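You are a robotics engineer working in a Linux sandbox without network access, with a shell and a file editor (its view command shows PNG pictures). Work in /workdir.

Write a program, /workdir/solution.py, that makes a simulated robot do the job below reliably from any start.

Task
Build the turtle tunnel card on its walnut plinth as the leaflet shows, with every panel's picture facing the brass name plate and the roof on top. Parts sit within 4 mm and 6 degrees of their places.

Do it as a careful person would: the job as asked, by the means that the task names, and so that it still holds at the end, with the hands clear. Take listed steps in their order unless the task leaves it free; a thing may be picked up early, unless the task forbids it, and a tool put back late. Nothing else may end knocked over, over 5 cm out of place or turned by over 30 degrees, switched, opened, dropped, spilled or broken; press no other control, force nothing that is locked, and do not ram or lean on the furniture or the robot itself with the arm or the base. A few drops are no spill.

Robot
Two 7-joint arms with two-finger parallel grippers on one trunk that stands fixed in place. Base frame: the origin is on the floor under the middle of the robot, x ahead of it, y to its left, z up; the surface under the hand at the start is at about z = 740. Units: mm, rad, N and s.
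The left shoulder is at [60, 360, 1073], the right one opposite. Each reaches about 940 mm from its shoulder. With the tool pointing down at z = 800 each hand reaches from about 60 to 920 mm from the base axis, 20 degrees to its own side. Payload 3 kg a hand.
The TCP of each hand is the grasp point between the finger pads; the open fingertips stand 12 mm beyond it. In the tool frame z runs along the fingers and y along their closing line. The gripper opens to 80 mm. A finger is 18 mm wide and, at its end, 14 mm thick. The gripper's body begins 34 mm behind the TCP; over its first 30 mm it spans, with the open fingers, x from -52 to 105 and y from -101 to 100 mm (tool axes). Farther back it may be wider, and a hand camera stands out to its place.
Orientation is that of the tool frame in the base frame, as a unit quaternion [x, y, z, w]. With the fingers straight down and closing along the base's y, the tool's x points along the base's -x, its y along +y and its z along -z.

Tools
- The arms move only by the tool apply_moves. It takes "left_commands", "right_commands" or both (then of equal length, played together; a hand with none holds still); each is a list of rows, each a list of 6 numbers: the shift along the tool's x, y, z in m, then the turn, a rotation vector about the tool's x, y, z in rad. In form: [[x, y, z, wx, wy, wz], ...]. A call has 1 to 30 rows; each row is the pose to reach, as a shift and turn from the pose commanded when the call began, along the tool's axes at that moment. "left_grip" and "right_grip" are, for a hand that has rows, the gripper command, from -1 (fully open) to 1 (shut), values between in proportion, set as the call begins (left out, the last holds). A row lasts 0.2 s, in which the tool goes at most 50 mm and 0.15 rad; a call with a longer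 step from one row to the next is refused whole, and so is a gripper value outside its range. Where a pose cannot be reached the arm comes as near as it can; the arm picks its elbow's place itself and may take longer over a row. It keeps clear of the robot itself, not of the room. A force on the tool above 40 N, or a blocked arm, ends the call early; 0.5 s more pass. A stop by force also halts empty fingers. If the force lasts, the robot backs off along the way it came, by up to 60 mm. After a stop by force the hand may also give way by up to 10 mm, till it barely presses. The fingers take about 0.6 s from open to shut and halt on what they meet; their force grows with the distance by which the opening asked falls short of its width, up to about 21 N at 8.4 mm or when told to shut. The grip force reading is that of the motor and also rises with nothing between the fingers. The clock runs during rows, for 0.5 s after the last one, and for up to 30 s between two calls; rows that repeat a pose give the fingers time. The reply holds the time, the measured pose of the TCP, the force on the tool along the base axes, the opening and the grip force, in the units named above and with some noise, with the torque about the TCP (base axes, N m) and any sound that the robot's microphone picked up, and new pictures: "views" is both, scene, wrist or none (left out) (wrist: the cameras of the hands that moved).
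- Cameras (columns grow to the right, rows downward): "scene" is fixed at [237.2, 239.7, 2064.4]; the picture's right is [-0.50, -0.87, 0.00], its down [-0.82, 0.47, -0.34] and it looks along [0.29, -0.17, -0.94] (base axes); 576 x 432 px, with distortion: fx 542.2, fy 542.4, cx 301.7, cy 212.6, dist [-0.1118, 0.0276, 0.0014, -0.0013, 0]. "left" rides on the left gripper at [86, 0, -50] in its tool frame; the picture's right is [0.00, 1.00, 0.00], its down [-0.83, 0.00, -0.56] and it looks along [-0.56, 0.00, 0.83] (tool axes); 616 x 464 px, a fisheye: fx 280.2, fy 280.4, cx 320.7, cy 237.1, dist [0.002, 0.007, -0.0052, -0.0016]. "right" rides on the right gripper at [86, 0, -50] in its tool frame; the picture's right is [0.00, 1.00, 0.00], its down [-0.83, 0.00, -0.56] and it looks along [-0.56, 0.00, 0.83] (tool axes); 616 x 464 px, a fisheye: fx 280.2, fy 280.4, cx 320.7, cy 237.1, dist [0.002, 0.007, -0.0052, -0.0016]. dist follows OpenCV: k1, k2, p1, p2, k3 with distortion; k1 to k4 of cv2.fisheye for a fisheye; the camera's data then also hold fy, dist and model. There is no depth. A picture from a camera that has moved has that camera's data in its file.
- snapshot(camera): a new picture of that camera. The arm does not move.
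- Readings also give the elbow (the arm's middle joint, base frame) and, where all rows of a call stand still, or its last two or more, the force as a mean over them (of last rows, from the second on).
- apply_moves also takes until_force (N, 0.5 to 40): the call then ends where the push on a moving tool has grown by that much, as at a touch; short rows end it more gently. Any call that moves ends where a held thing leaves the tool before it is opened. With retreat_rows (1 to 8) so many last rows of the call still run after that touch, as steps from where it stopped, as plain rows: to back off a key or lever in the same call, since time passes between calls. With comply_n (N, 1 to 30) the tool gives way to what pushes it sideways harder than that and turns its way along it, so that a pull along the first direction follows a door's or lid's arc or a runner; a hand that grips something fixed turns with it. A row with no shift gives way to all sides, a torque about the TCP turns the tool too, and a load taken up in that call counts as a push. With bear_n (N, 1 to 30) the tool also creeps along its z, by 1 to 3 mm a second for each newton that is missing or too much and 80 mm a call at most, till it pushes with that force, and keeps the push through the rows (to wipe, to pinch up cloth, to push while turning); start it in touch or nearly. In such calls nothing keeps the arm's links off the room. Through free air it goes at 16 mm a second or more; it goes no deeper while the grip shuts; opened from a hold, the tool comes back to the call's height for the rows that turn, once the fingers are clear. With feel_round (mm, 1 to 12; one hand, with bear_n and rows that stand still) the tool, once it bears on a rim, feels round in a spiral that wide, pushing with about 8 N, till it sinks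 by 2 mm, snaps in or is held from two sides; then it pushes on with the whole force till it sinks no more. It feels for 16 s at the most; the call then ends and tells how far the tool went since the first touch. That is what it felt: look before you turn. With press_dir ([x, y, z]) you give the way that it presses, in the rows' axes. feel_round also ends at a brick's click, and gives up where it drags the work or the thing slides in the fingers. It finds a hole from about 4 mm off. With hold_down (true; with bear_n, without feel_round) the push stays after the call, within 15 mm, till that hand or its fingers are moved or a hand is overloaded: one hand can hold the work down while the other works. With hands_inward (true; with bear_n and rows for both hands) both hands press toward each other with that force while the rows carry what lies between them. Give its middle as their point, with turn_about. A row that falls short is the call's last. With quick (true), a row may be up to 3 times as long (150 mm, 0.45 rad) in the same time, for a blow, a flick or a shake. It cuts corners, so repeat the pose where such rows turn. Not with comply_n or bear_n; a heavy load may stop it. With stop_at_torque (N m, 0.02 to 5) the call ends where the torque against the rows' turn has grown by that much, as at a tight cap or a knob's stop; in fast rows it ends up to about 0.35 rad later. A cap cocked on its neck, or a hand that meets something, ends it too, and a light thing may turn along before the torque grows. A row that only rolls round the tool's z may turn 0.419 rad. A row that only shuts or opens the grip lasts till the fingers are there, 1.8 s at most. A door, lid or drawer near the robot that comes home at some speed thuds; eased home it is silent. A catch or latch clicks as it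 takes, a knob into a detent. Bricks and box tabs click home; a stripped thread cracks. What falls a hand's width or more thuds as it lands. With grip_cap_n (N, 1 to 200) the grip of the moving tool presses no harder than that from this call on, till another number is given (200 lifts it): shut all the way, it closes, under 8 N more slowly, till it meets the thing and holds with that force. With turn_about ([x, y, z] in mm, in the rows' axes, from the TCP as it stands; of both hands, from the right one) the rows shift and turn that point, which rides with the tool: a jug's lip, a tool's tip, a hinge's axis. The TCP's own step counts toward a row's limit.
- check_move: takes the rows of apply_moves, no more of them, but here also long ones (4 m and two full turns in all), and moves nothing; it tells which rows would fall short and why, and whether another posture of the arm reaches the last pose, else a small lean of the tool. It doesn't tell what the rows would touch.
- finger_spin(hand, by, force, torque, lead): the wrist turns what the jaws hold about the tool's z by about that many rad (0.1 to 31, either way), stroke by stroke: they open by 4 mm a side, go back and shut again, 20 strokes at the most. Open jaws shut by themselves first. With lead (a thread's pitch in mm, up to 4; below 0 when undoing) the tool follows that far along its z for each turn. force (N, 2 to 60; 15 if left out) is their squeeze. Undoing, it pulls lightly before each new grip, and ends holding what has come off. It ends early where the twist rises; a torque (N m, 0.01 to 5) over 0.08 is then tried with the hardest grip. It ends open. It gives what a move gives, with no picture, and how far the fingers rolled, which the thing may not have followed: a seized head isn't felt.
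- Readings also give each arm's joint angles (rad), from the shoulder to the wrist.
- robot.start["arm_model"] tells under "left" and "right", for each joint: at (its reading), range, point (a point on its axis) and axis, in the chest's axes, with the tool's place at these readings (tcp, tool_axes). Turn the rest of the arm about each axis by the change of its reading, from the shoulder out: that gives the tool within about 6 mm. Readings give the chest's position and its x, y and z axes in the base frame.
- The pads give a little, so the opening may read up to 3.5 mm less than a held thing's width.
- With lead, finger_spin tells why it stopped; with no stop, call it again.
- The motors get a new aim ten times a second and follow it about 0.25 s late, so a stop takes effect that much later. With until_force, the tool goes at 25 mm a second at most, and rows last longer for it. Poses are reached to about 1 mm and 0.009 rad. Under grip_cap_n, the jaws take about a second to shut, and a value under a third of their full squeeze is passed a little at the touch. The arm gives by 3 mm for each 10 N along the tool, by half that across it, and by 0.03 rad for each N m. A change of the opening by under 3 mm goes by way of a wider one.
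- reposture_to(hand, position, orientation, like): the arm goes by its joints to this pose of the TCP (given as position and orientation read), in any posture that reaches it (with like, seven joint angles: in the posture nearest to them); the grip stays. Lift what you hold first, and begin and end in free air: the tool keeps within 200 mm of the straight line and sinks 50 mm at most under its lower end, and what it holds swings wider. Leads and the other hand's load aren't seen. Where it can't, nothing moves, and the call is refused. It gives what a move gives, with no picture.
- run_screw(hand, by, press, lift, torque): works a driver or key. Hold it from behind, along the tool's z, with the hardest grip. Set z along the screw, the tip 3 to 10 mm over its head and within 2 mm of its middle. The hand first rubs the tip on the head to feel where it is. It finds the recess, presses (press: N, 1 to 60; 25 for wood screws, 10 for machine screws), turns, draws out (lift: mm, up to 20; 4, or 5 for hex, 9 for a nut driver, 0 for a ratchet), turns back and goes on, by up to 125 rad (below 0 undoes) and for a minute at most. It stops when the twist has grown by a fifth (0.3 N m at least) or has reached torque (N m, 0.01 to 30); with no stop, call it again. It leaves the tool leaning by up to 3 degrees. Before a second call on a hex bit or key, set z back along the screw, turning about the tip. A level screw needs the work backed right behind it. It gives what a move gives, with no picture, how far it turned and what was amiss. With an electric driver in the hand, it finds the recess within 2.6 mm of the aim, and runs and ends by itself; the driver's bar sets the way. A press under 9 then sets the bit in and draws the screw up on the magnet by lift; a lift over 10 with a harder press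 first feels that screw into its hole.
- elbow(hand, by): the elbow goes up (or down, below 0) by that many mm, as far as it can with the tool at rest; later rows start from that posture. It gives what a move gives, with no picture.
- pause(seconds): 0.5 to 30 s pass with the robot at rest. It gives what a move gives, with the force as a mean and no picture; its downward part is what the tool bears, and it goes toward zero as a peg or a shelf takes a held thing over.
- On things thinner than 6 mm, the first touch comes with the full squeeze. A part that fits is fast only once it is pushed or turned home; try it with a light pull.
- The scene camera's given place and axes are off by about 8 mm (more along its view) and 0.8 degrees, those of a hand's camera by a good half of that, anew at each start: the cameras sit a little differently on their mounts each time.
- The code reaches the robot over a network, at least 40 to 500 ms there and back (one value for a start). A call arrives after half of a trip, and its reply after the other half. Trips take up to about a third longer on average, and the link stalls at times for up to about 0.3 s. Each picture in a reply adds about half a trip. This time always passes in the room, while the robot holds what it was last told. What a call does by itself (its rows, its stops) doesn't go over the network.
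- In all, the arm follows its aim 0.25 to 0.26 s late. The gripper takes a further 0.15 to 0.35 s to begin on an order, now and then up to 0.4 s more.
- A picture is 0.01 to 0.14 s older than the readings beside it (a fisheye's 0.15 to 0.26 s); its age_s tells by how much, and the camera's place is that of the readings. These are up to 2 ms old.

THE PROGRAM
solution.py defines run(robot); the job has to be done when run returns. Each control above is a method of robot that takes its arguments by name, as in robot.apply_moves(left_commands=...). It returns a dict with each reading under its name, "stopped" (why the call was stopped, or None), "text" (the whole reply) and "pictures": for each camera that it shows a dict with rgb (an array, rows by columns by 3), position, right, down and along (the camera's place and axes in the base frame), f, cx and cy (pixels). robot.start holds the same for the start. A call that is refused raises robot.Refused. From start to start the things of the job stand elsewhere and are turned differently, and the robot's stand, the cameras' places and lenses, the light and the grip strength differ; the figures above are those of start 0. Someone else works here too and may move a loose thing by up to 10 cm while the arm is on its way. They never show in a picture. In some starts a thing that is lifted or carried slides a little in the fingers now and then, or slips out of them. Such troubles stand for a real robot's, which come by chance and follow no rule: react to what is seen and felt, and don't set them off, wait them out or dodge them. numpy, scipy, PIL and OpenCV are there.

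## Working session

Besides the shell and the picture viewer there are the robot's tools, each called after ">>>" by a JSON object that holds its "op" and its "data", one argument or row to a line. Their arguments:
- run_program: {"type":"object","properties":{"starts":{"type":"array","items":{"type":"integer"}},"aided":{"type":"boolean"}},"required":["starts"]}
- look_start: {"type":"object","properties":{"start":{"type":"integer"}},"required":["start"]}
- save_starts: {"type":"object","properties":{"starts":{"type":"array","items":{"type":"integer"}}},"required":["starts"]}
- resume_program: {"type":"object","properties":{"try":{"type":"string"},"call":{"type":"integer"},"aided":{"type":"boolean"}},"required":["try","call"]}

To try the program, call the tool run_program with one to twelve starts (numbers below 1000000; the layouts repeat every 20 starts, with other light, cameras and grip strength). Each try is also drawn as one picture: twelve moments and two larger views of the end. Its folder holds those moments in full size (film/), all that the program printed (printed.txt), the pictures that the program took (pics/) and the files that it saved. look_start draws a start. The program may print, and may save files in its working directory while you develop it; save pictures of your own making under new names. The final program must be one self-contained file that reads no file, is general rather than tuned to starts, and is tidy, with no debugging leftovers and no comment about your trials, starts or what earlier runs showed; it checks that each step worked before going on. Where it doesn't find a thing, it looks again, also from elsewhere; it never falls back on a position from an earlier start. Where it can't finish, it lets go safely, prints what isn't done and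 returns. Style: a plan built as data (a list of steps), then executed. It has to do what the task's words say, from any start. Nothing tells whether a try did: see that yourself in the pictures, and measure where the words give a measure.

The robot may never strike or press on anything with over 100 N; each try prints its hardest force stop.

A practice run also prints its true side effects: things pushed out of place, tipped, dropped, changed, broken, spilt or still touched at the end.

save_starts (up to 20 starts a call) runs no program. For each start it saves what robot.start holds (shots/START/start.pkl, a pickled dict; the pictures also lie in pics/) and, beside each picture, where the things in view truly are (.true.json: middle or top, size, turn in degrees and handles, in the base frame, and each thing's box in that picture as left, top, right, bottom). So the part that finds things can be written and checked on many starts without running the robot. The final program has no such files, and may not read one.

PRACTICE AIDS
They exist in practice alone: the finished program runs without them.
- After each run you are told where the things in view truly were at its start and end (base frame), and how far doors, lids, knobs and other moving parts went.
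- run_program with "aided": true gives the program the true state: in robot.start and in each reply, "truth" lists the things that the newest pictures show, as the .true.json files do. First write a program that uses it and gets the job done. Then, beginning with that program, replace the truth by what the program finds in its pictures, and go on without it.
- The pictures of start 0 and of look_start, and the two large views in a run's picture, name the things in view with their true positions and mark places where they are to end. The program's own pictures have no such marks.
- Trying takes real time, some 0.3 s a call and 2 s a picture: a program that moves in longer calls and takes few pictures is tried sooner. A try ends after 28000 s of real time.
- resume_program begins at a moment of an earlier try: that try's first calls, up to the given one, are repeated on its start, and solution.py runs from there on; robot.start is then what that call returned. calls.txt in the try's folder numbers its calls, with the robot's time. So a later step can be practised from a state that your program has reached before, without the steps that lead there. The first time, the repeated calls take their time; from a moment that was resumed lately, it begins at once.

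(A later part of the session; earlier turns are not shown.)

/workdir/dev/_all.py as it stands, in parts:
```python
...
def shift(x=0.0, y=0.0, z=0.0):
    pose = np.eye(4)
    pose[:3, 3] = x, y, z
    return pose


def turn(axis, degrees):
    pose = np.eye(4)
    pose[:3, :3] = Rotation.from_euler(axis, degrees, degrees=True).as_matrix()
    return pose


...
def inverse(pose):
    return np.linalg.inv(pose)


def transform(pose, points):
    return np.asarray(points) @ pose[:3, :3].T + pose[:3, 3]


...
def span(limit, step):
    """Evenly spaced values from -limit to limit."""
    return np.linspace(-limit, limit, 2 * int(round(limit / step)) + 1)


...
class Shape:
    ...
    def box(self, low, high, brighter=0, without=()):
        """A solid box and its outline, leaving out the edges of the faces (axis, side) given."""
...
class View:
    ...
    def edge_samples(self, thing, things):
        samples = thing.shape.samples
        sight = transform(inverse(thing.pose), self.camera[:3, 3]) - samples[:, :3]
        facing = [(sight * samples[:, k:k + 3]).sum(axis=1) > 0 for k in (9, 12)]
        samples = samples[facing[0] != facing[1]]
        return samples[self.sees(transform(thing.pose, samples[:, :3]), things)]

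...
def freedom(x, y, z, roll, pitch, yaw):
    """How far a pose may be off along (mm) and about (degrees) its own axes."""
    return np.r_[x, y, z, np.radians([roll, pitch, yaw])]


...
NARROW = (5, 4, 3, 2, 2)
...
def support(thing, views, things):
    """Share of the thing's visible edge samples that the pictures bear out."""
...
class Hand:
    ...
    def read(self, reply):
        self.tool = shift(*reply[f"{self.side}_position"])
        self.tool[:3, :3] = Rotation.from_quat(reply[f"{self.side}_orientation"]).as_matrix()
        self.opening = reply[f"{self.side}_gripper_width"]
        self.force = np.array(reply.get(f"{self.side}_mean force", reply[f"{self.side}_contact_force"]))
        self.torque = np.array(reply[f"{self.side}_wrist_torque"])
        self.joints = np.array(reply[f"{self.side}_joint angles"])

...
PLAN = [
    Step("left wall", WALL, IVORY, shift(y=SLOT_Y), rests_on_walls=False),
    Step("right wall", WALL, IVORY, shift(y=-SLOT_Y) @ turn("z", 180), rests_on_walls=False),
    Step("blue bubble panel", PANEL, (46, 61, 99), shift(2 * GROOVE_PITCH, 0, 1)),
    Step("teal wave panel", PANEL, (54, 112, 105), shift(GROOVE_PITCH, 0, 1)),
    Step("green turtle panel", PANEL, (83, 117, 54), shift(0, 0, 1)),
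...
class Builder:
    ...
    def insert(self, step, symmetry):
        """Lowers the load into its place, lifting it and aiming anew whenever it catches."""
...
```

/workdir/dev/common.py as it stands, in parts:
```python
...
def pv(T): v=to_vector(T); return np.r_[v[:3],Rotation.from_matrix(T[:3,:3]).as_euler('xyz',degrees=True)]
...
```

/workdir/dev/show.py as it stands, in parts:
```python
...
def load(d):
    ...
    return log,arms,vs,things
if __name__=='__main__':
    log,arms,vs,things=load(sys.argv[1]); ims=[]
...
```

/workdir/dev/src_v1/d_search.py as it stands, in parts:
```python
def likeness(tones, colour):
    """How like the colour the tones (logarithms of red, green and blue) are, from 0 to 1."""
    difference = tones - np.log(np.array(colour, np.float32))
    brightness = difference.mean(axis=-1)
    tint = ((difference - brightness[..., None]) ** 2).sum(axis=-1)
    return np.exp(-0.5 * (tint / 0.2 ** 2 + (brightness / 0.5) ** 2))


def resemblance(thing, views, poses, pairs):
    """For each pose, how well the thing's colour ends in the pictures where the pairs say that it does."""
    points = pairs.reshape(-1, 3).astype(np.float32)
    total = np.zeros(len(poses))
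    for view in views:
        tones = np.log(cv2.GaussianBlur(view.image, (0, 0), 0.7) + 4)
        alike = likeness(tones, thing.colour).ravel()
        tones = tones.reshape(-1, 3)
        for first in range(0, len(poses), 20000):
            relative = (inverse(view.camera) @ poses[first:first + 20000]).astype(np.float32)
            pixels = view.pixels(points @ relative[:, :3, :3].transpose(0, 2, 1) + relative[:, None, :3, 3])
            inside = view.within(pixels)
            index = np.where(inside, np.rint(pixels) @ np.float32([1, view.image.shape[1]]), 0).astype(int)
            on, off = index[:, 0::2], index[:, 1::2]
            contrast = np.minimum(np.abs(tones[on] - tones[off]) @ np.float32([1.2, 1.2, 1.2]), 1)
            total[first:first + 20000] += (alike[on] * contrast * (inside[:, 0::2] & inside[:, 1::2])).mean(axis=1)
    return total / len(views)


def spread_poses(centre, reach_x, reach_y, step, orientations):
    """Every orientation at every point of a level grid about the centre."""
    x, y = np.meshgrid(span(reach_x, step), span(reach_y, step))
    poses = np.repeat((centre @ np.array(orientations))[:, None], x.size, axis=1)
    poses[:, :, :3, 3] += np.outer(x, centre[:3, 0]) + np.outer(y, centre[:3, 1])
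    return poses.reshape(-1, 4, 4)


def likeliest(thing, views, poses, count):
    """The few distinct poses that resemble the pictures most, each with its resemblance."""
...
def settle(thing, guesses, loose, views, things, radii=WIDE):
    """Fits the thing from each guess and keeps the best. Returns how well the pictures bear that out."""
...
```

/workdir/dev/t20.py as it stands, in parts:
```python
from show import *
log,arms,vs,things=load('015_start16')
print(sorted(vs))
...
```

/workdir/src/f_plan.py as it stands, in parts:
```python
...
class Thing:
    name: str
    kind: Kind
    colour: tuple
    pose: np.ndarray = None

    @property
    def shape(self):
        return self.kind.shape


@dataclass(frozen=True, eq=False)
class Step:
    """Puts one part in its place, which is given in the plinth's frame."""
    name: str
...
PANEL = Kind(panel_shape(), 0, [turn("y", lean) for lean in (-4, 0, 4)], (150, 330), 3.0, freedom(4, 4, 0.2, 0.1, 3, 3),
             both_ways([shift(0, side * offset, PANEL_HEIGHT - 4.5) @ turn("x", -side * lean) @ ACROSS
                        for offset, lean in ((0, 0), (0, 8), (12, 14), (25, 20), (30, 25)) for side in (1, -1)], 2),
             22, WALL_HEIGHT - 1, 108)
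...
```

View /tmp/m.png

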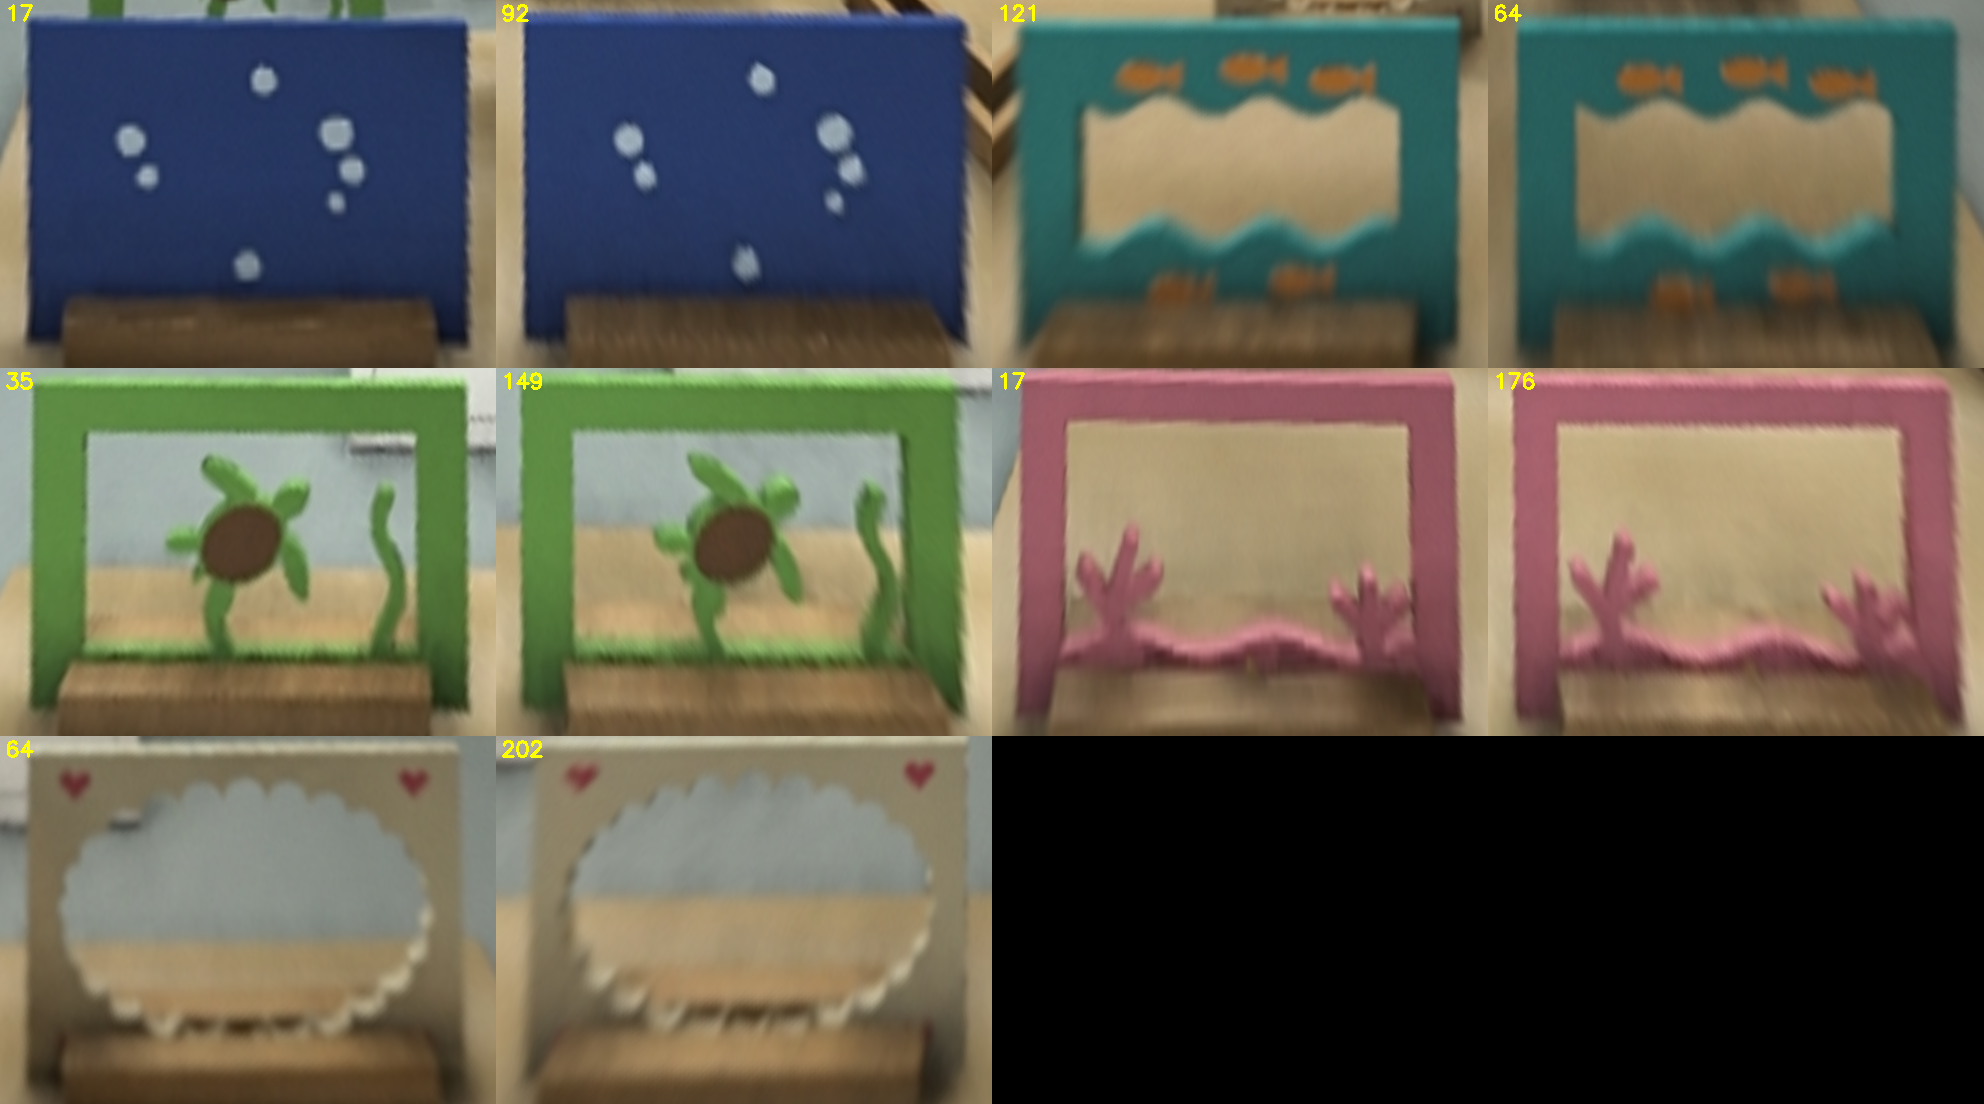

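```bash
cd /workdir; grep -n "TROUBLE\|settle\|Stopped" runs/015_start14/trace.txt | tail -22; grep -n "TROUBLE\|settle\|Stopped" runs/012_start14/trace.txt | tail -12; grep -n "TROUBLE\|settle\|Stopped" runs/012_start18/trace.txt | tail -12; cd dev; python show.py 015_start14 1 -p 2>&1 | head -2
```

```text
34:   [103] settle blue bubbl [ -3.32 231.85 -23.78   0.03  -3.69  -0.23] sup 0.96 moved [0.12 0.13]
44:   [131] settle teal wave  [  16.66 -230.69  -23.87    0.06   -5.42   -0.52] sup 0.88 moved [0.35 0.51]
54:   [160] settle green turt [ 87.18 231.8  -24.02  -0.04  -5.01   0.07] sup 0.91 moved [0.28 0.7 ]
59:   [165] TROUBLE a move was stopped: stopped in row 9 (left hand): the held thing left the tool; the commanded pose is now the measured one
61:   [182] settle card       [687.   -19.34 773.96  -0.    -0.    -0.05] sup 0.85 moved [0.65 0.22]
62:   [192] settle green turt [ -2.39 194.84 -22.25  -0.    11.89   0.05] sup 0.36 moved [38.53 15.89]
63:   [202] settle green turt [  23.85 -193.92  -22.65    0.75   -7.28   -7.59] sup 0.33 moved [15.41 10.51]
64:   [211] settle green turt [ 42.96 199.27 -22.96  -0.01  -5.66   0.02] sup 0.38 moved [41.26  1.66]
65:   [219] settle green turt [ -6.11 129.14 -23.04  -0.03  -6.32   0.45] sup 0.38 moved [0.18 2.36]
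66:   [219] TROUBLE the part is not to be seen
68:   [231] settle card       [687.19 -19.54 773.96  -0.    -0.    -0.03] sup 0.78 moved [0.27 0.02]
69:   [239] settle green turt [  18.28 -188.21  -22.77    0.19   -7.2    -1.97] sup 0.28 moved [10.33  3.75]
70:   [248] settle green turt [ -3.56 192.7  -23.63  -0.1   -2.52   1.73] sup 0.33 moved [10.27  2.28]
71:   [256] settle green turt [ -2.57 128.62 -22.75  -0.04  -8.87   0.44] sup 0.37 moved [3.46 4.89]
72:   [256] TROUBLE the part is not to be seen
74:   [268] settle card       [687.18 -19.6  773.96  -0.    -0.     0.09] sup 0.86 moved [0.05 0.12]
75:   [276] settle green turt [  17.92 -194.28  -22.73    0.22   -7.28   -2.22] sup 0.30 moved [4.74 3.95]
76:   [285] settle green turt [ -2.48 193.2  -23.6   -0.03   0.23   1.06] sup 0.34 moved [9.48 4.37]
77:   [293] settle green turt [ -3.62 128.71 -22.83   0.13  -8.55  -1.19] sup 0.37 moved [2.4 4.7]
78:   [293] TROUBLE the part is not to be seen
80:   [297] TROUBLE the green turtle panel could not be placed
81:Stopped, as the green turtle panel could not be placed. Not in place: green turtle panel, pink coral panel, cream window panel, roof.
65:   [206] settle plinth     [687.41 -19.76 774.39  -0.    -0.     0.09] sup 0.67 moved [0.3 0. ]
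66:   [206] settle teal wave  [ 73.74 -33.11 -23.49  -0.    -2.66   0.13] sup 0.55 moved [6.04 2.66]
67:   [206] settle teal wave  [17.17  1.06  7.44 -0.35  3.92 -0.52] sup 0.89 moved [6.58 3.97]
69:   [212] settle teal wave  [18.1   2.13  7.38 -0.46  3.57 -2.27] sup 0.32 moved [1.42 1.78]
70:   [212] TROUBLE the part is not where it was
72:   [228] settle plinth     [687.   -19.79 774.39  -0.    -0.    -0.06] sup 0.68 moved [0.41 0.15]
73:   [228] settle teal wave  [ 72.36 -31.8  -23.26  -0.    -1.75   0.03] sup 0.52 moved [13.2   1.75]
74:   [228] settle teal wave  [15.42 -3.41  8.71  0.01  3.7   0.13] sup 0.85 moved [8.82 3.7 ]
76:   [234] settle teal wave  [17.8  -1.61  8.68  0.12  4.1   1.93] sup 0.41 moved [2.99 1.85]
77:   [234] TROUBLE the part is not where it was
79:   [238] TROUBLE the teal wave panel could not be placed
80:Stopped, as the teal wave panel could not be placed. Not in place: teal wave panel, green turtle panel, pink coral panel, cream window panel, roof.
49:   [181] settle plinth     [634.34  44.78 772.6   -0.    -0.    -3.42] sup 0.57 moved [0.99 0.44]
50:   [185] settle plinth     [634.36  45.36 772.79  -0.    -0.    -3.7 ] sup 0.68 moved [1.41 3.7 ]
51:   [185] settle plinth     [595.1    7.82 798.59   0.    -0.    -4.24] sup 0.43 moved [71.54 35.76]
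52:   [199] settle plinth     [634.28  46.81 772.8   -0.    -0.    -3.63] sup 0.59 moved [1.45 0.08]
53:   [203] settle plinth     [634.1   45.24 773.55  -0.    -0.    -3.6 ] sup 0.70 moved [4.87 3.6 ]
54:   [203] settle plinth     [624.24  10.68 791.22   0.    -0.    -8.22] sup 0.40 moved [33.    6.78]
55:   [215] settle plinth     [633.48  46.45 773.55   0.    -0.    -3.89] sup 0.60 moved [1.36 0.29]
56:   [215] settle right wall [  48.86 -163.22  -10.58   -0.1    -0.48  172.  ] sup 0.34 moved [5.13 8.02]
57:   [215] settle right wall [ -1.67 -52.69  14.23   0.38  -0.24 178.63] sup 0.19 moved [14.84  1.44]
58:   [215] TROUBLE the part is not to be seen
60:   [217] TROUBLE the right wall could not be placed
61:Stopped, as the right wall could not be placed. Not in place: right wall, blue bubble panel, teal wave panel, green turtle panel, pink coral panel, cream window panel, roof.
no view 1 [3, 4, 7, 9, 11, 13, 15, 17, 21, 23, 26, 28, 30, 32, 35, 41, 47, 48, 50, 51, 59, 60, 64, 69, 75, 76, 78, 79, 83, 84, 92, 93, 97, 103, 109, 110, 112, 113, 121, 122, 126, 131, 137, 138, 140, 141, 149, 150, 154, 160, 177, 182, 186, 188, 190, 192, 196, 198, 200, 202, 205, 207, 209, 211, 213, 215, 217, 219, 226, 231, 233, 235, 237, 239, 242, 244, 246, 248, 250, 252, 254, 256, 263, 268, 270, 272, 274, 276, 279, 281, 283, 285, 287, 289, 291, 293]
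Traceback (most recent call last):
```

```bash
cd /workdir/dev; python show.py 015_start14 186 188 190 192 177 182 -p
```

```text
(no output)
```

View /tmp/m.png

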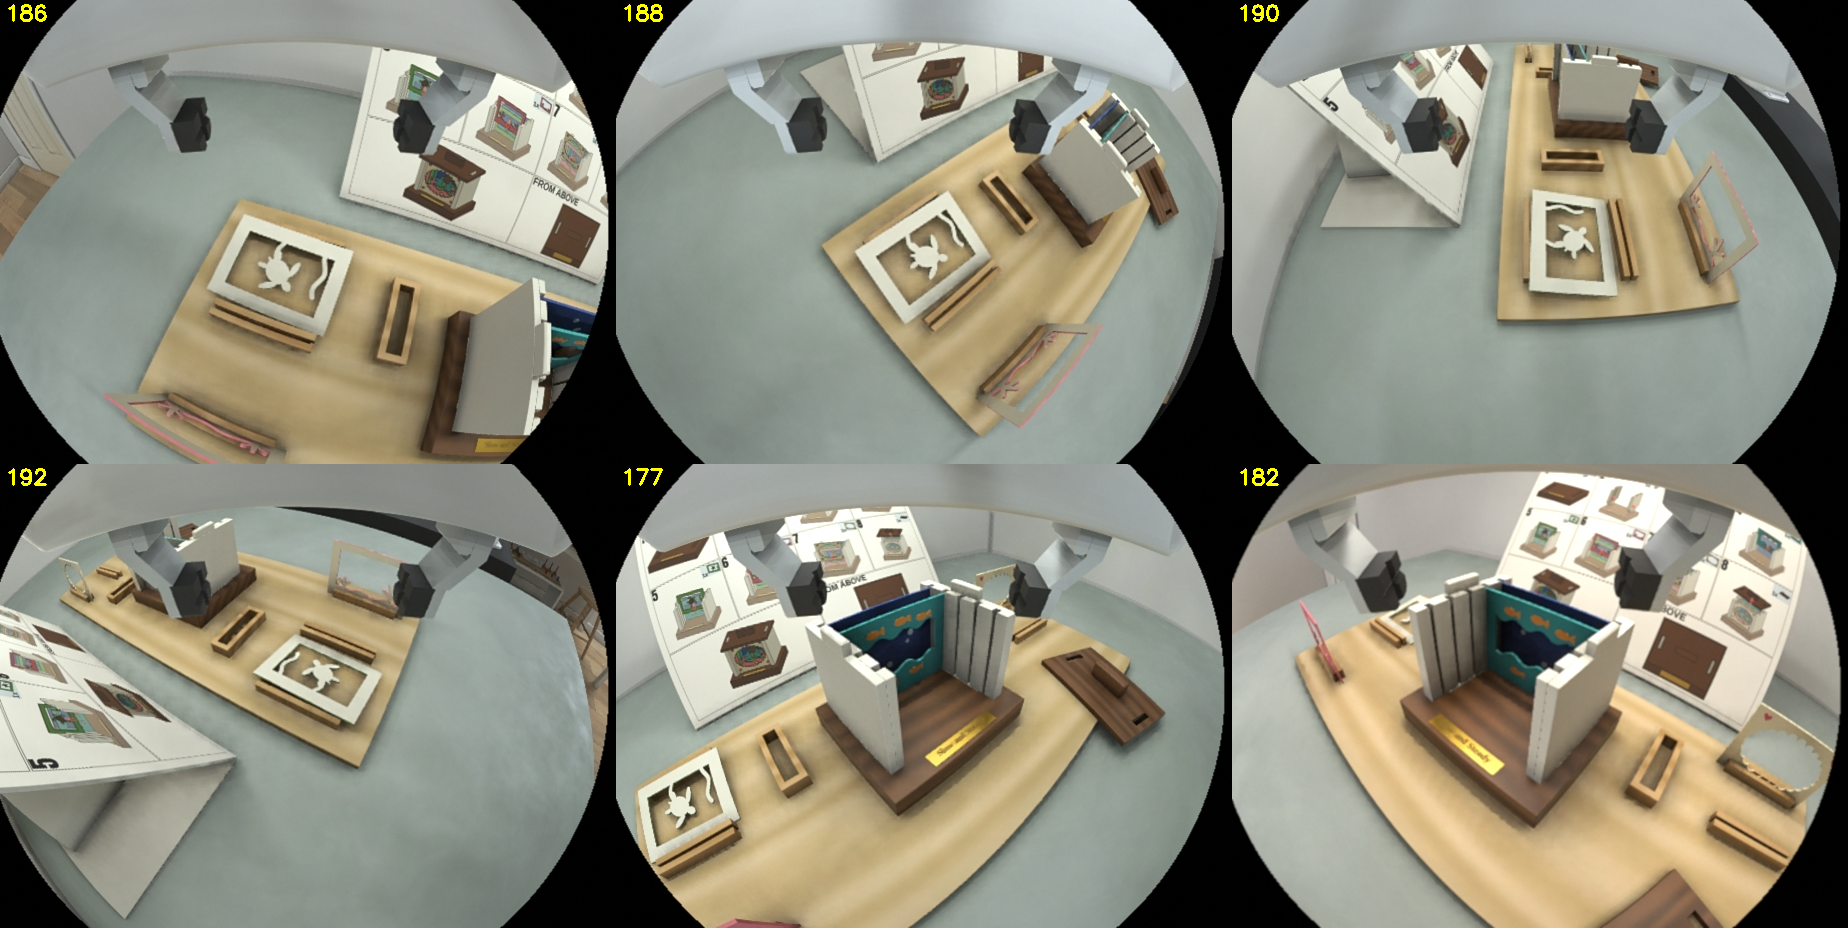

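```bash
cd /workdir; grep -n "TROUBLE\|settle\|Stopped\|measure" runs/015_start23/trace.txt | tail -32 | cut -c1-150; sed -n 25,45p runs/012_start14/trace.txt | cut -c1-150;  sed -n 20,40p runs/012_start18/trace.txt | cut -c1-150; python - <<'E'
import sys; sys.path.insert(0,'dev')
from show import *
log,arms,vs,things=load('015_start14')
for t in vs[186].truth: print(t)
E
```

```text
15:   [47] measure left wall  [ 1.85 56.75 39.31 -0.01 -0.07  0.31] sup 0.91 moved [0.35 0.01] plinth [686.94 130.16   0.02]
16:   [50] measure left wall  [-0.32 55.9  21.15 -0.   -0.08  0.29] sup 0.91 moved [0.09 0.01] plinth [686.99 130.01   0.05]
20:   [59] measure left wall  [ 0.43 56.7   0.19 -0.   -0.13 -0.2 ] sup 0.93 moved [0.54 0.28] plinth [686.85 130.23  -0.  ]
22:   [69] settle right wall [  34.9  -124.06   -6.61   -0.13    0.25 -179.92] sup 0.93 moved [1.19 0.3 ]
25:   [76] measure right wall [  -0.19  -57.21   39.38   -0.21    0.12 -179.85] sup 0.93 moved [1.65 0.13] plinth [686.95 130.1    0.08]
26:   [79] measure right wall [  -0.35  -55.75   20.92   -0.2     0.07 -179.82] sup 0.91 moved [0.17 0.06] plinth [687.03 129.94   0.14]
30:   [88] measure right wall [   0.28  -56.54    0.17    0.02    0.13 -179.81] sup 0.90 moved [0.3  0.17] plinth [687.07 129.98   0.06]
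32:   [97] settle blue bubbl [ -4.15 232.06 -23.59   0.01  -3.7    0.04] sup 0.97 moved [0.19 0.2 ]
35:   [104] measure blue bubbl [ 36.57   0.4  109.91  -0.39  -0.4    0.1 ] sup 0.87 moved [0.73 0.16] plinth [686.87 129.81   0.05]
36:   [107] measure blue bubbl [35.84  0.53 86.84  0.33  0.09  0.17] sup 0.88 moved [0.43 0.07] plinth [686.76 129.48  -0.02]
40:   [116] measure blue bubbl [36.06  0.53 -0.21 -0.15  0.06 -0.29] sup 0.57 moved [1.22 0.49] plinth [686.76 129.48  -0.02]
41:   [116] TROUBLE the part is not in its place
43:   [129] settle card       [687.49 130.22 774.79   0.    -0.01   0.13] sup 0.88 moved [1.04 0.16]
44:   [137] settle blue bubbl [ 55.99  -1.56 -23.65   0.04  -0.44  -0.92] sup 0.38 moved [10.97  3.68]
45:   [145] settle blue bubbl [ 42.78  93.6  -23.05   0.3    0.52   7.59] sup 0.51 moved [68.79  8.34]
46:   [154] settle blue bubbl [ 43.12 -96.06 -23.54   0.37  -0.74  -9.01] sup 0.62 moved [72.06  9.57]
48:   [159] settle blue bubbl [ 42.28 -93.63 -23.56   0.4   -1.36 -10.6 ] sup 0.25 moved [2.57 1.71]
49:   [159] TROUBLE the part is not where it was
51:   [171] settle card       [687.82 130.41 774.79   0.    -0.01   0.08] sup 0.81 moved [0.38 0.05]
52:   [179] settle blue bubbl [ 71.36  41.12 -22.72   0.01  -4.54  -0.34] sup 0.45 moved [35.2   0.64]
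53:   [187] settle blue bubbl [ 62.38  40.24 -22.6   -1.04  10.25  -8.39] sup 0.48 moved [ 9.82 10.41]
54:   [196] settle blue bubbl [ 42.38 -95.11 -23.6    0.37  -0.59  -9.1 ] sup 0.66 moved [71.6   9.71]
56:   [201] settle blue bubbl [ 41.81 -93.39 -23.6    0.4   -1.74 -11.  ] sup 0.21 moved [1.81 2.21]
57:   [201] TROUBLE the part is not where it was
59:   [213] settle card       [687.65 130.31 774.79   0.    -0.01   0.19] sup 0.79 moved [0.2  0.11]
60:   [221] settle blue bubbl [ 57.95   9.83 -23.59  -0.05   1.71   3.14] sup 0.46 moved [8.93 6.52]
61:   [229] settle blue bubbl [ 62.37  33.2  -22.54  -1.11  11.25  -8.33] sup 0.49 moved [ 6.65 10.98]
62:   [238] settle blue bubbl [ 68.16 -31.11 -23.63  -0.23  -0.45   5.75] sup 0.53 moved [58.47  6.75]
63:   [246] settle blue bubbl [ 60.62   3.63 -23.26  -0.03   4.08  -0.44] sup 0.43 moved [14.57  8.09]
64:   [246] TROUBLE the part is not to be seen
66:   [250] TROUBLE the blue bubble panel could not be placed
67:Stopped, as the blue bubble panel could not be placed. Not in place: blue bubble panel, teal wave panel, green turtle panel, pink coral panel, crea
   [76] measure right wall [  0.09 -56.63  39.81  -0.09   0.05 179.79] sup 0.78 moved [0.38 0.1 ] plinth [687.08 -19.73   0.1 ]
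   [79] measure right wall [  0.11 -55.63  21.23  -0.1    0.08 179.76] sup 0.75 moved [0.29 0.04] plinth [687.05 -19.53   0.13]
   [81 t=160.8] right at [687.4 -76.1 853.9] F [-0.3  0.2 -0.6] w 11.6 
   [82 t=162.3] right at [687.  -75.9 850.8] F [-0.6  0.   0.1] w 11.6 
   [83 t=164.5] right at [687.  -76.6 845.2] F [ 0.5  0.8 -0.2] w 11.6 STOP stopped in row 7 (right hand): the force on the tool changed by as much as
   [88] measure right wall [  -0.03  -56.73    0.06   -0.01    0.03 -179.9 ] sup 0.75 moved [0.32 0.16] plinth [687.15 -19.65   0.18]
== blue bubble panel [88 t=169.6 cpu=41] left [  0.    0.   75.5 180.    0.   90. ]
   [98] settle blue bubbl [ -3.82 231.72 -23.66   0.01  -3.88   0.04] sup 0.83 moved [0.22 0.08]
   [100 t=194.6] left at [677.  212.5 826.4] F [ 0.2 -0.4  0.1] w 23.6 
   [101 t=196.5] left at [676.9 212.6 826.4] F [-0.2 -0.1  0.1] w 1.6 
   [103 t=200.7] left at [695.7 124.1 942.3] F [-0.1 -0.7  0.2] w 0.1 STOP stopped in row 7 (left hand): the held thing left the tool; the commanded p
   [103] TROUBLE a move was stopped: stopped in row 7 (left hand): the held thing left the tool; the commanded pose is now the measured one
blue bubble panel: a move was stopped: stopped in row 7 (left hand): the held thing left the tool; the commanded pose is now the measured one.
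   [122] settle plinth     [687.47 -19.93 774.39  -0.    -0.     0.07] sup 0.69 moved [0.43 0.11]
   [122] settle blue bubbl [  16.7  -170.5   -22.89    0.22   -4.17   -3.03] sup 0.45 moved [32.55  3.03]
   [122] settle blue bubbl [37.27 -2.73 36.76 -1.93 -0.22 -0.68] sup 0.44 moved [35.89  2.06]
   [134] settle plinth     [687.68 -19.78 774.39  -0.    -0.     0.33] sup 0.71 moved [0.26 0.26]
   [134] settle blue bubbl [  14.52 -232.15  -24.29    0.     -4.41   -0.15] sup 0.95 moved [23.87  8.41]
== blue bubble panel [134 t=253.3 cpu=47] right [  0.    0.   75.5 180.    0.  -90. ]
   [141] settle blue bubbl [  14.74 -231.7   -24.36   -0.06   -3.66    0.49] sup 0.77 moved [0.51 0.98]
   [143 t=272.3] right at [ 699.3 -252.2  825.5] F [-0.3 -0.4  1. ] w 24.3 
   [61] measure left wall  [ 0.2  56.22  0.43 -0.04  0.09 -0.02] sup 0.95 moved [0.58 0.14] plinth [637.13  30.53   0.17]
== right wall [61 t=107.9 cpu=41] right [  0.   0.  70. 180.   0.   0.]
   [71] settle right wall [  34.57 -125.23   -8.42   -0.15    0.13  179.69] sup 0.92 moved [1.27 0.26]
   [73 t=126.1] right at [672.3 -94.6 836.1] F [-0.6  0.  -0.3] w 36.1 
   [74 t=127.7] right at [672.2 -94.6 836.1] F [0.3 0.4 2.1] w 11.8 
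   [76] TROUBLE the part has left the fingers
right wall: the part has left the fingers.
   [95] settle plinth     [633.03  34.16 773.65   0.     0.01  -1.94] sup 0.26 moved [5.47 2.11]
   [99] settle plinth     [634.05  45.59 772.59  -0.    -0.    -3.7 ] sup 0.69 moved [4.73 3.7 ]
   [99] settle plinth     [579.82   7.52 801.25   0.     0.    -3.27] sup 0.50 moved [36.13 11.73]
   [113] settle plinth     [634.27  46.95 772.59  -0.    -0.    -3.59] sup 0.70 moved [1.38 0.11]
   [113] settle right wall [  64.77 -105.39   -6.46    0.63    0.03 -166.81] sup 0.44 moved [ 3.78 13.2 ]
   [113] settle right wall [  2.29 -54.49  15.1   -0.17  -0.85 179.13] sup 0.50 moved [15.41  1.23]
   [123] settle plinth     [633.02  44.29 772.59  -0.    -0.    -3.77] sup 0.45 moved [2.94 0.18]
   [127] settle plinth     [633.78  45.5  773.84  -0.    -0.    -3.91] sup 0.69 moved [4.67 3.91]
   [127] settle plinth     [580.86   9.76 798.38   0.    -0.    -3.57] sup 0.46 moved [32.64 11.43]
   [129] TROUBLE the part is not to be seen
right wall: the part is not to be seen.
   [141] settle plinth     [633.74  45.87 773.84  -0.     0.    -3.82] sup 0.65 moved [0.38 0.08]
   [141] settle right wall [  84.05 -129.51   -7.29   -0.26   -0.53  173.49] sup 0.25 moved [ 15.58 173.49]
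   [141] settle right wall [  2.55 -56.09  12.26   0.07  -0.19 177.18] sup 0.54 moved [12.53  2.82]
{'name': 'grooved side wall', 'centre': [686.0, 37.0, 813.0], 'size': [12.0, 96.0, 108.0], 'yaw': -90.0, 'tilt': 0, 'foot_top_z': [759.0, 867.0]}
{'name': 'grooved side wall', 'centre': [686.0, -76.0, 813.0], 'size': [12.0, 96.0, 108.0], 'yaw': 90.0, 'tilt': 0, 'foot_top_z': [759.0, 867.0]}
{'name': 'cream window panel', 'centre': [770.0, -252.0, 791.0], 'size': [110.0, 2.0, 80.0], 'yaw': -90.0, 'tilt': 4, 'foot_top_z': [751.0, 831.0]}
{'name': 'pink coral panel', 'centre': [589.0, 212.0, 791.0], 'size': [110.0, 2.0, 80.0], 'yaw': -90.0, 'tilt': 4, 'foot_top_z': [751.0, 831.0]}
{'name': 'green turtle panel', 'centre': [733.0, 216.0, 759.0], 'size': [110.0, 2.0, 80.0], 'yaw': -92.0, 'tilt': 99, 'foot_top_z': [751.0, 767.0]}
{'name': 'teal wave panel', 'centre': [704.0, -20.0, 815.0], 'size': [110.0, 2.0, 80.0], 'yaw': -90.0, 'tilt': 0, 'foot_top_z': [775.0, 855.0]}
{'name': 'blue bubble panel', 'centre': [723.0, -20.0, 815.0], 'size': [110.0, 2.0, 80.0], 'yaw': -90.0, 'tilt': 0, 'foot_top_z': [775.0, 855.0]}
{'name': 'walnut roof', 'centre': [564.0, -213.0, 764.0], 'size': [144.0, 100.0, 27.0], 'yaw': -21.0, 'tilt': 0, 'foot_top_z': [751.0, 778.0]}
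{'name': 'walnut plinth', 'centre': [679.0, -20.0, 763.0], 'size': [150.0, 121.0, 24.0], 'yaw': -90.0, 'tilt': 0, 'foot_top_z': [751.0, 775.0]}
{'name': 'tunnel card board', 'centre': [677.0, -20.0, 752.0], 'size': [620.0, 250.0, 25.0], 'yaw': -90.0, 'tilt': 0, 'foot_top_z': [740.0, 765.0]}
{'name': 'tunnel card leaflet', 'centre': [942.0, -20.0, 873.0], 'size': [420.0, 193.0, 265.0], 'yaw': -90.0, 'tilt': 0, 'foot_top_z': [740.0, 1005.0]}
```

```bash
cd /workdir; cp -r src src_v1; python - <<'E'
import re
p='src/d_search.py'; s=open(p).read()
s=s.replace('''        alike = likeness(tones, thing.colour).ravel()
        tones = tones.reshape(-1, 3)
''','''        alike = np.array([likeness(tones, colour).ravel() for colour in thing.colours])
        tones = tones.reshape(-1, 3)
''')
s=s.replace('''            total[first:first + 20000] += (alike[on] * contrast * (inside[:, 0::2] & inside[:, 1::2])).mean(axis=1)
''','''            from_behind = ((relative[:, :3, 0] * relative[:, :3, 3]).sum(axis=1, keepdims=True) < 0).astype(int)
            merit = alike[from_behind, on] * contrast * (inside[:, 0::2] & inside[:, 1::2])
            total[first:first + 20000] += merit.mean(axis=1)
''')
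open(p,'w').write(s)
p='src/f_plan.py'; s=open(p).read()
s=s.replace('''    @property
    def shape(self):
        return self.kind.shape
''','''    @property
    def shape(self):
        return self.kind.shape

    @property
    def colours(self):
        return self.colour, ((200, 195, 178) if self.kind is PANEL else self.colour)
''')
open(p,'w').write(s)
E
cat > dev/t21.py <<'E'
from show import *
import time
def spills(shape,axis,pitches,yaws,floors):
    corners=np.array([c for box in shape.boxes for c in product(*box.T)])
    out=[]
    for yaw,pitch,floor in product(yaws,pitches,floors):
        pose=turn('z',yaw)@turn(axis,pitch)@shift(*-shape.boxes[0].mean(axis=0))
        out.append(shift(z=floor-transform(pose,corners)[:,2].min())@pose)
    return out
def test(run,calls,name,spot):
    log,arms,vs,things=load(run); views=[vs[c] for c in calls]; th=things(calls[0]); pl=th[0]
    part=[t for t in th if name in t.name][0]; part.pose=None
    t0=time.time()
    st=spills(part.shape,'y' if part.kind is PANEL else 'x',[0]+[s*a for a in (15,30,50,68,80,90,100,112) for s in (1,-1)],span(45,7.5),(-11,0,12,23))
    poses=spread_poses(shift(spot[0],spot[1],751),110,110,5,st)
    g=likeliest(part,views,poses,6)
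    print(run,len(poses),time.time()-t0)
    for p,m in g:
        b=settle(part,[p],freedom(6,6,6,6,6,6),views,th)
        print('  ',pv(p),f'{m:.2f} ->',pv(part.pose),'c',transform(part.pose,part.shape.boxes[0].mean(0)),f'sup {b:.2f} res {resemblance(part,views,part.pose[None],part.shape.pairs)[0]:.2f}')
    print('  truth',[(t['centre'],t['yaw'],t['tilt']) for t in views[0].truth or [] if name in t['name']],time.time()-t0)
if __name__=='__main__':
    test('015_start14',[186,188,190,192],'green',(770,212))
    test('015_start14',[186,188,190,192],'blue',(770,212))
    test('015_start23',[131,133,135,137],'blue',(722,130))
    test('015_start23',[131,133,135,137],'teal',(722,130))
E
cd dev; python t21.py
```

```text
015_start14 1790100 21.2142391204834
   [774.39 217.   765.88 180.   -80.   180.  ] 0.94 -> [ 772.87  214.47  765.04  176.34  -80.62 -178.44] c [733.43 215.95 758.54] sup 0.95 res 0.93
   [775. 217. 752.   0. -90.   0.] 0.77 -> [ 773.27  215.    751.87  111.63  -76.63 -114.25] c [733.48 217.19 748.46] sup 0.63 res 0.75
   [772.09 217.   781.9  180.   -68.   180.  ] 0.77 -> [ 772.84  214.48  765.18  176.35  -80.48 -178.43] c [733.42 215.95 758.58] sup 0.95 res 0.93
   [774.66 206.78 752.    -7.5  -90.     0.  ] 0.75 -> [ 772.9   214.47  764.99  176.4   -80.68 -178.49] c [733.45 215.94 758.53] sup 0.96 res 0.93
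   [767.09 217.   770.9  180.   -68.   180.  ] 0.75 -> [ 773.89  214.88  758.23  137.57  -77.29 -138.93] c [734.44 216.3  751.74] sup 0.70 res 0.77
   [774.39 217.   740.98   0.   -80.     0.  ] 0.74 -> [772.5  213.36 740.8   54.48 -78.34 -58.99] c [732.87 216.1  745.5 ] sup 0.52 res 0.71
  truth [([733.0, 216.0, 759.0], -92.0, 99)] 25.1491117477417
015_start14 1790100 20.954689264297485
   [774.39 217.   765.88 180.   -80.   180.  ] 0.94 -> [ 772.9   214.49  765.    175.77  -80.62 -177.83] c [733.46 215.95 758.5 ] sup 0.96 res 0.93
   [775. 217. 752.   0. -90.   0.] 0.77 -> [ 773.58  214.04  751.75  102.01  -84.36 -104.5 ] c [733.63 215.81 750.93] sup 0.65 res 0.75
   [772.09 217.   781.9  180.   -68.   180.  ] 0.77 -> [ 772.86  214.47  765.1   175.65  -80.51 -177.75] c [733.44 215.95 758.52] sup 0.95 res 0.93
   [774.66 206.78 752.    -7.5  -90.     0.  ] 0.75 -> [ 772.94  214.47  764.86  175.61  -80.77 -177.69] c [733.48 215.94 758.47] sup 0.96 res 0.93
   [767.09 217.   770.9  180.   -68.   180.  ] 0.75 -> [ 773.89  214.88  758.22  137.49  -77.23 -138.86] c [734.45 216.31 751.71] sup 0.73 res 0.77
   [774.39 217.   740.98   0.   -80.     0.  ] 0.74 -> [769.47 212.35 731.53  20.34 -74.1  -25.28] c [730.92 215.19 741.81] sup 0.59 res 0.62
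  truth [([723.0, -20.0, 815.0], -90.0, 0)] 25.63409423828125
015_start23 1790100 22.746966123580933
   [864.09 125.   774.93   0.   -68.     0.  ] 0.34 -> [873.48 135.5  765.87  -0.86 -68.86   0.66] c [836.17 135.68 780.3 ] sup 0.39 res 0.46
   [868.77 130.16 763.93   0.   -68.    -7.5 ] 0.34 -> [864.17 130.54 770.21   0.38 -67.48  -9.83] c [827.72 136.59 785.53] sup 0.28 res 0.34
   [852.82 130.4  774.93   0.   -68.   -15.  ] 0.33 -> [851.03 131.07 772.32  -4.26 -64.42 -12.7 ] c [816.59 141.89 789.54] sup 0.29 res 0.32
   [871.39 130.   774.98   0.   -80.     0.  ] 0.33 -> [873.9  135.03 766.99  -1.3  -69.7    1.05] c [836.39 135.25 780.87] sup 0.41 res 0.46
   [866.26 134.19 774.93   0.   -68.    22.5 ] 0.32 -> [867.48 131.43 770.68  19.34 -68.29  -3.88] c [831.6  120.59 784.64] sup 0.37 res 0.33
   [867.82 120.4  774.93   0.   -68.   -15.  ] 0.32 -> [863.71 129.54 770.74  -0.32 -67.39  -9.9 ] c [827.38 136.1  786.12] sup 0.28 res 0.32
  truth [([724.0, 130.0, 815.0], -90.0, 0)] 27.05312442779541
015_start23 1790100 21.76597762107849
   [864.09 125.   774.93   0.   -68.     0.  ] 0.34 -> [873.48 135.5  765.87  -0.86 -68.86   0.66] c [836.17 135.68 780.3 ] sup 0.39 res 0.46
   [868.77 130.16 763.93   0.   -68.    -7.5 ] 0.34 -> [864.76 126.68 767.63  -3.32 -69.81 -13.98] c [828.95 137.98 781.42] sup 0.30 res 0.33
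   [852.82 130.4  774.93   0.   -68.   -15.  ] 0.33 -> [852.65 130.31 772.27  -5.54 -68.68 -14.02] c [817.6  143.05 786.74] sup 0.28 res 0.29
   [871.39 130.   774.98   0.   -80.     0.  ] 0.33 -> [ 868.31  130.12  767.7  -124.87  -87.13  126.63] c [828.35 128.86 766.55] sup 0.14 res 0.15
   [866.26 134.19 774.93   0.   -68.    22.5 ] 0.32 -> [867.23 131.24 771.97  17.99 -69.37  -2.2 ] c [831.18 120.26 785.38] sup 0.33 res 0.32
   [867.82 120.4  774.93   0.   -68.   -15.  ] 0.32 -> [865.61 126.75 767.44  -0.65 -69.74 -15.66] c [829.6  137.32 781.29] sup 0.32 res 0.29
  truth [([700.0, -102.0, 791.0], -90.0, 4)] 26.700358867645264/workdir/dev/t21.py:23: UserWarning: Gimbal lock detected. Setting third angle to zero since it is not possible to uniquely determine all angles.
  test('015_start14',[186,188,190,192],'green',(770,212))
/workdir/dev/t21.py:24: UserWarning: Gimbal lock detected. Setting third angle to zero since it is not possible to uniquely determine all angles.
  test('015_start14',[186,188,190,192],'blue',(770,212))
```

```bash
cd /workdir/dev; cat > t22.py <<'E'
from show import *
import warnings; warnings.simplefilter('ignore')
log,arms,vs,things=load('015_start23')
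for calls,P in (([131,133,135,137],None),([124,129],None),([148,150,152,154],shift(43.12,-96.06,-23.54)@turn('z',-9))):
    views=[vs[c] for c in calls]; th=things(calls[0]); pl=th[0]; part=th[3]
    g=pl.pose@(PLAN[2].place if P is None else P)
    b=settle(part,[g],PANEL.slack,views,th,NARROW)
    print(calls,pv(inverse(pl.pose)@part.pose),b,[round(float(resemblance(part,[v],part.pose[None],part.shape.pairs)[0]),2) for v in views],[len(v.edge_samples(part,th)) for v in views])
for run in ('015_start16','015_start18','015_start24','014_start12'):
    log,arms,vs,things=load(run); keys=sorted(vs); th=things(keys[14])
    wide=[vs[k] for k in keys[:2]+keys[6:8]+keys[12:14]]
    print(run,[(t.name[:5],round(support(t,wide,th),2),round(float(resemblance(t,wide,t.pose[None],t.shape.pairs)[0]),2)) for t in th[1:] if t.pose is not None])
E
python t22.py; python show.py 015_start23 115 116 150 152
```

```text
[131, 133, 135, 137] [37.61 -0.02  0.85 -0.02 -1.65  1.25] 0.6296296296296297 [0.19, 0.17, 0.14, 0.32] [38, 25, 36, 36]
[124, 129] [36.75  0.    1.   -0.   -1.82 -0.16] 1.0 [0.23, 0.16] [36, 35]
[148, 150, 152, 154] [ 42.67 -96.13 -23.53  -0.    -0.49  -9.22] 0.6261682242990654 [0.08, 0.16, 0.1, 0.28] [22, 0, 0, 85]
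015_start16 [('left ', np.float64(0.7), 0.34), ('right', np.float64(0.91), 0.4), ('blue ', np.float64(0.87), 0.5), ('teal ', np.float64(0.83), 0.51), ('green', np.float64(0.89), 0.45), ('pink ', np.float64(0.7), 0.35), ('cream', np.float64(0.86), 0.39), ('roof', np.float64(0.8), 0.56)]
015_start18 [('left ', np.float64(0.78), 0.46), ('right', np.float64(0.92), 0.44), ('blue ', np.float64(0.97), 0.39), ('teal ', np.float64(0.9), 0.4), ('green', np.float64(0.99), 0.49), ('pink ', np.float64(0.78), 0.3), ('cream', np.float64(0.89), 0.42), ('roof', np.float64(0.76), 0.64)]
015_start24 [('left ', np.float64(0.93), 0.41), ('right', np.float64(0.91), 0.46), ('blue ', np.float64(0.98), 0.47), ('teal ', np.float64(0.93), 0.4), ('green', np.float64(0.99), 0.49), ('pink ', np.float64(0.76), 0.32), ('cream', np.float64(0.94), 0.41), ('roof', np.float64(0.75), 0.73)]
014_start12 [('left ', np.float64(0.82), 0.4), ('right', np.float64(0.89), 0.41), ('blue ', np.float64(0.79), 0.45), ('teal ', np.float64(0.92), 0.47), ('green', np.float64(0.72), 0.47), ('pink ', np.float64(0.71), 0.31), ('cream', np.float64(0.83), 0.4), ('roof', np.float64(0.75), 0.55)]
```

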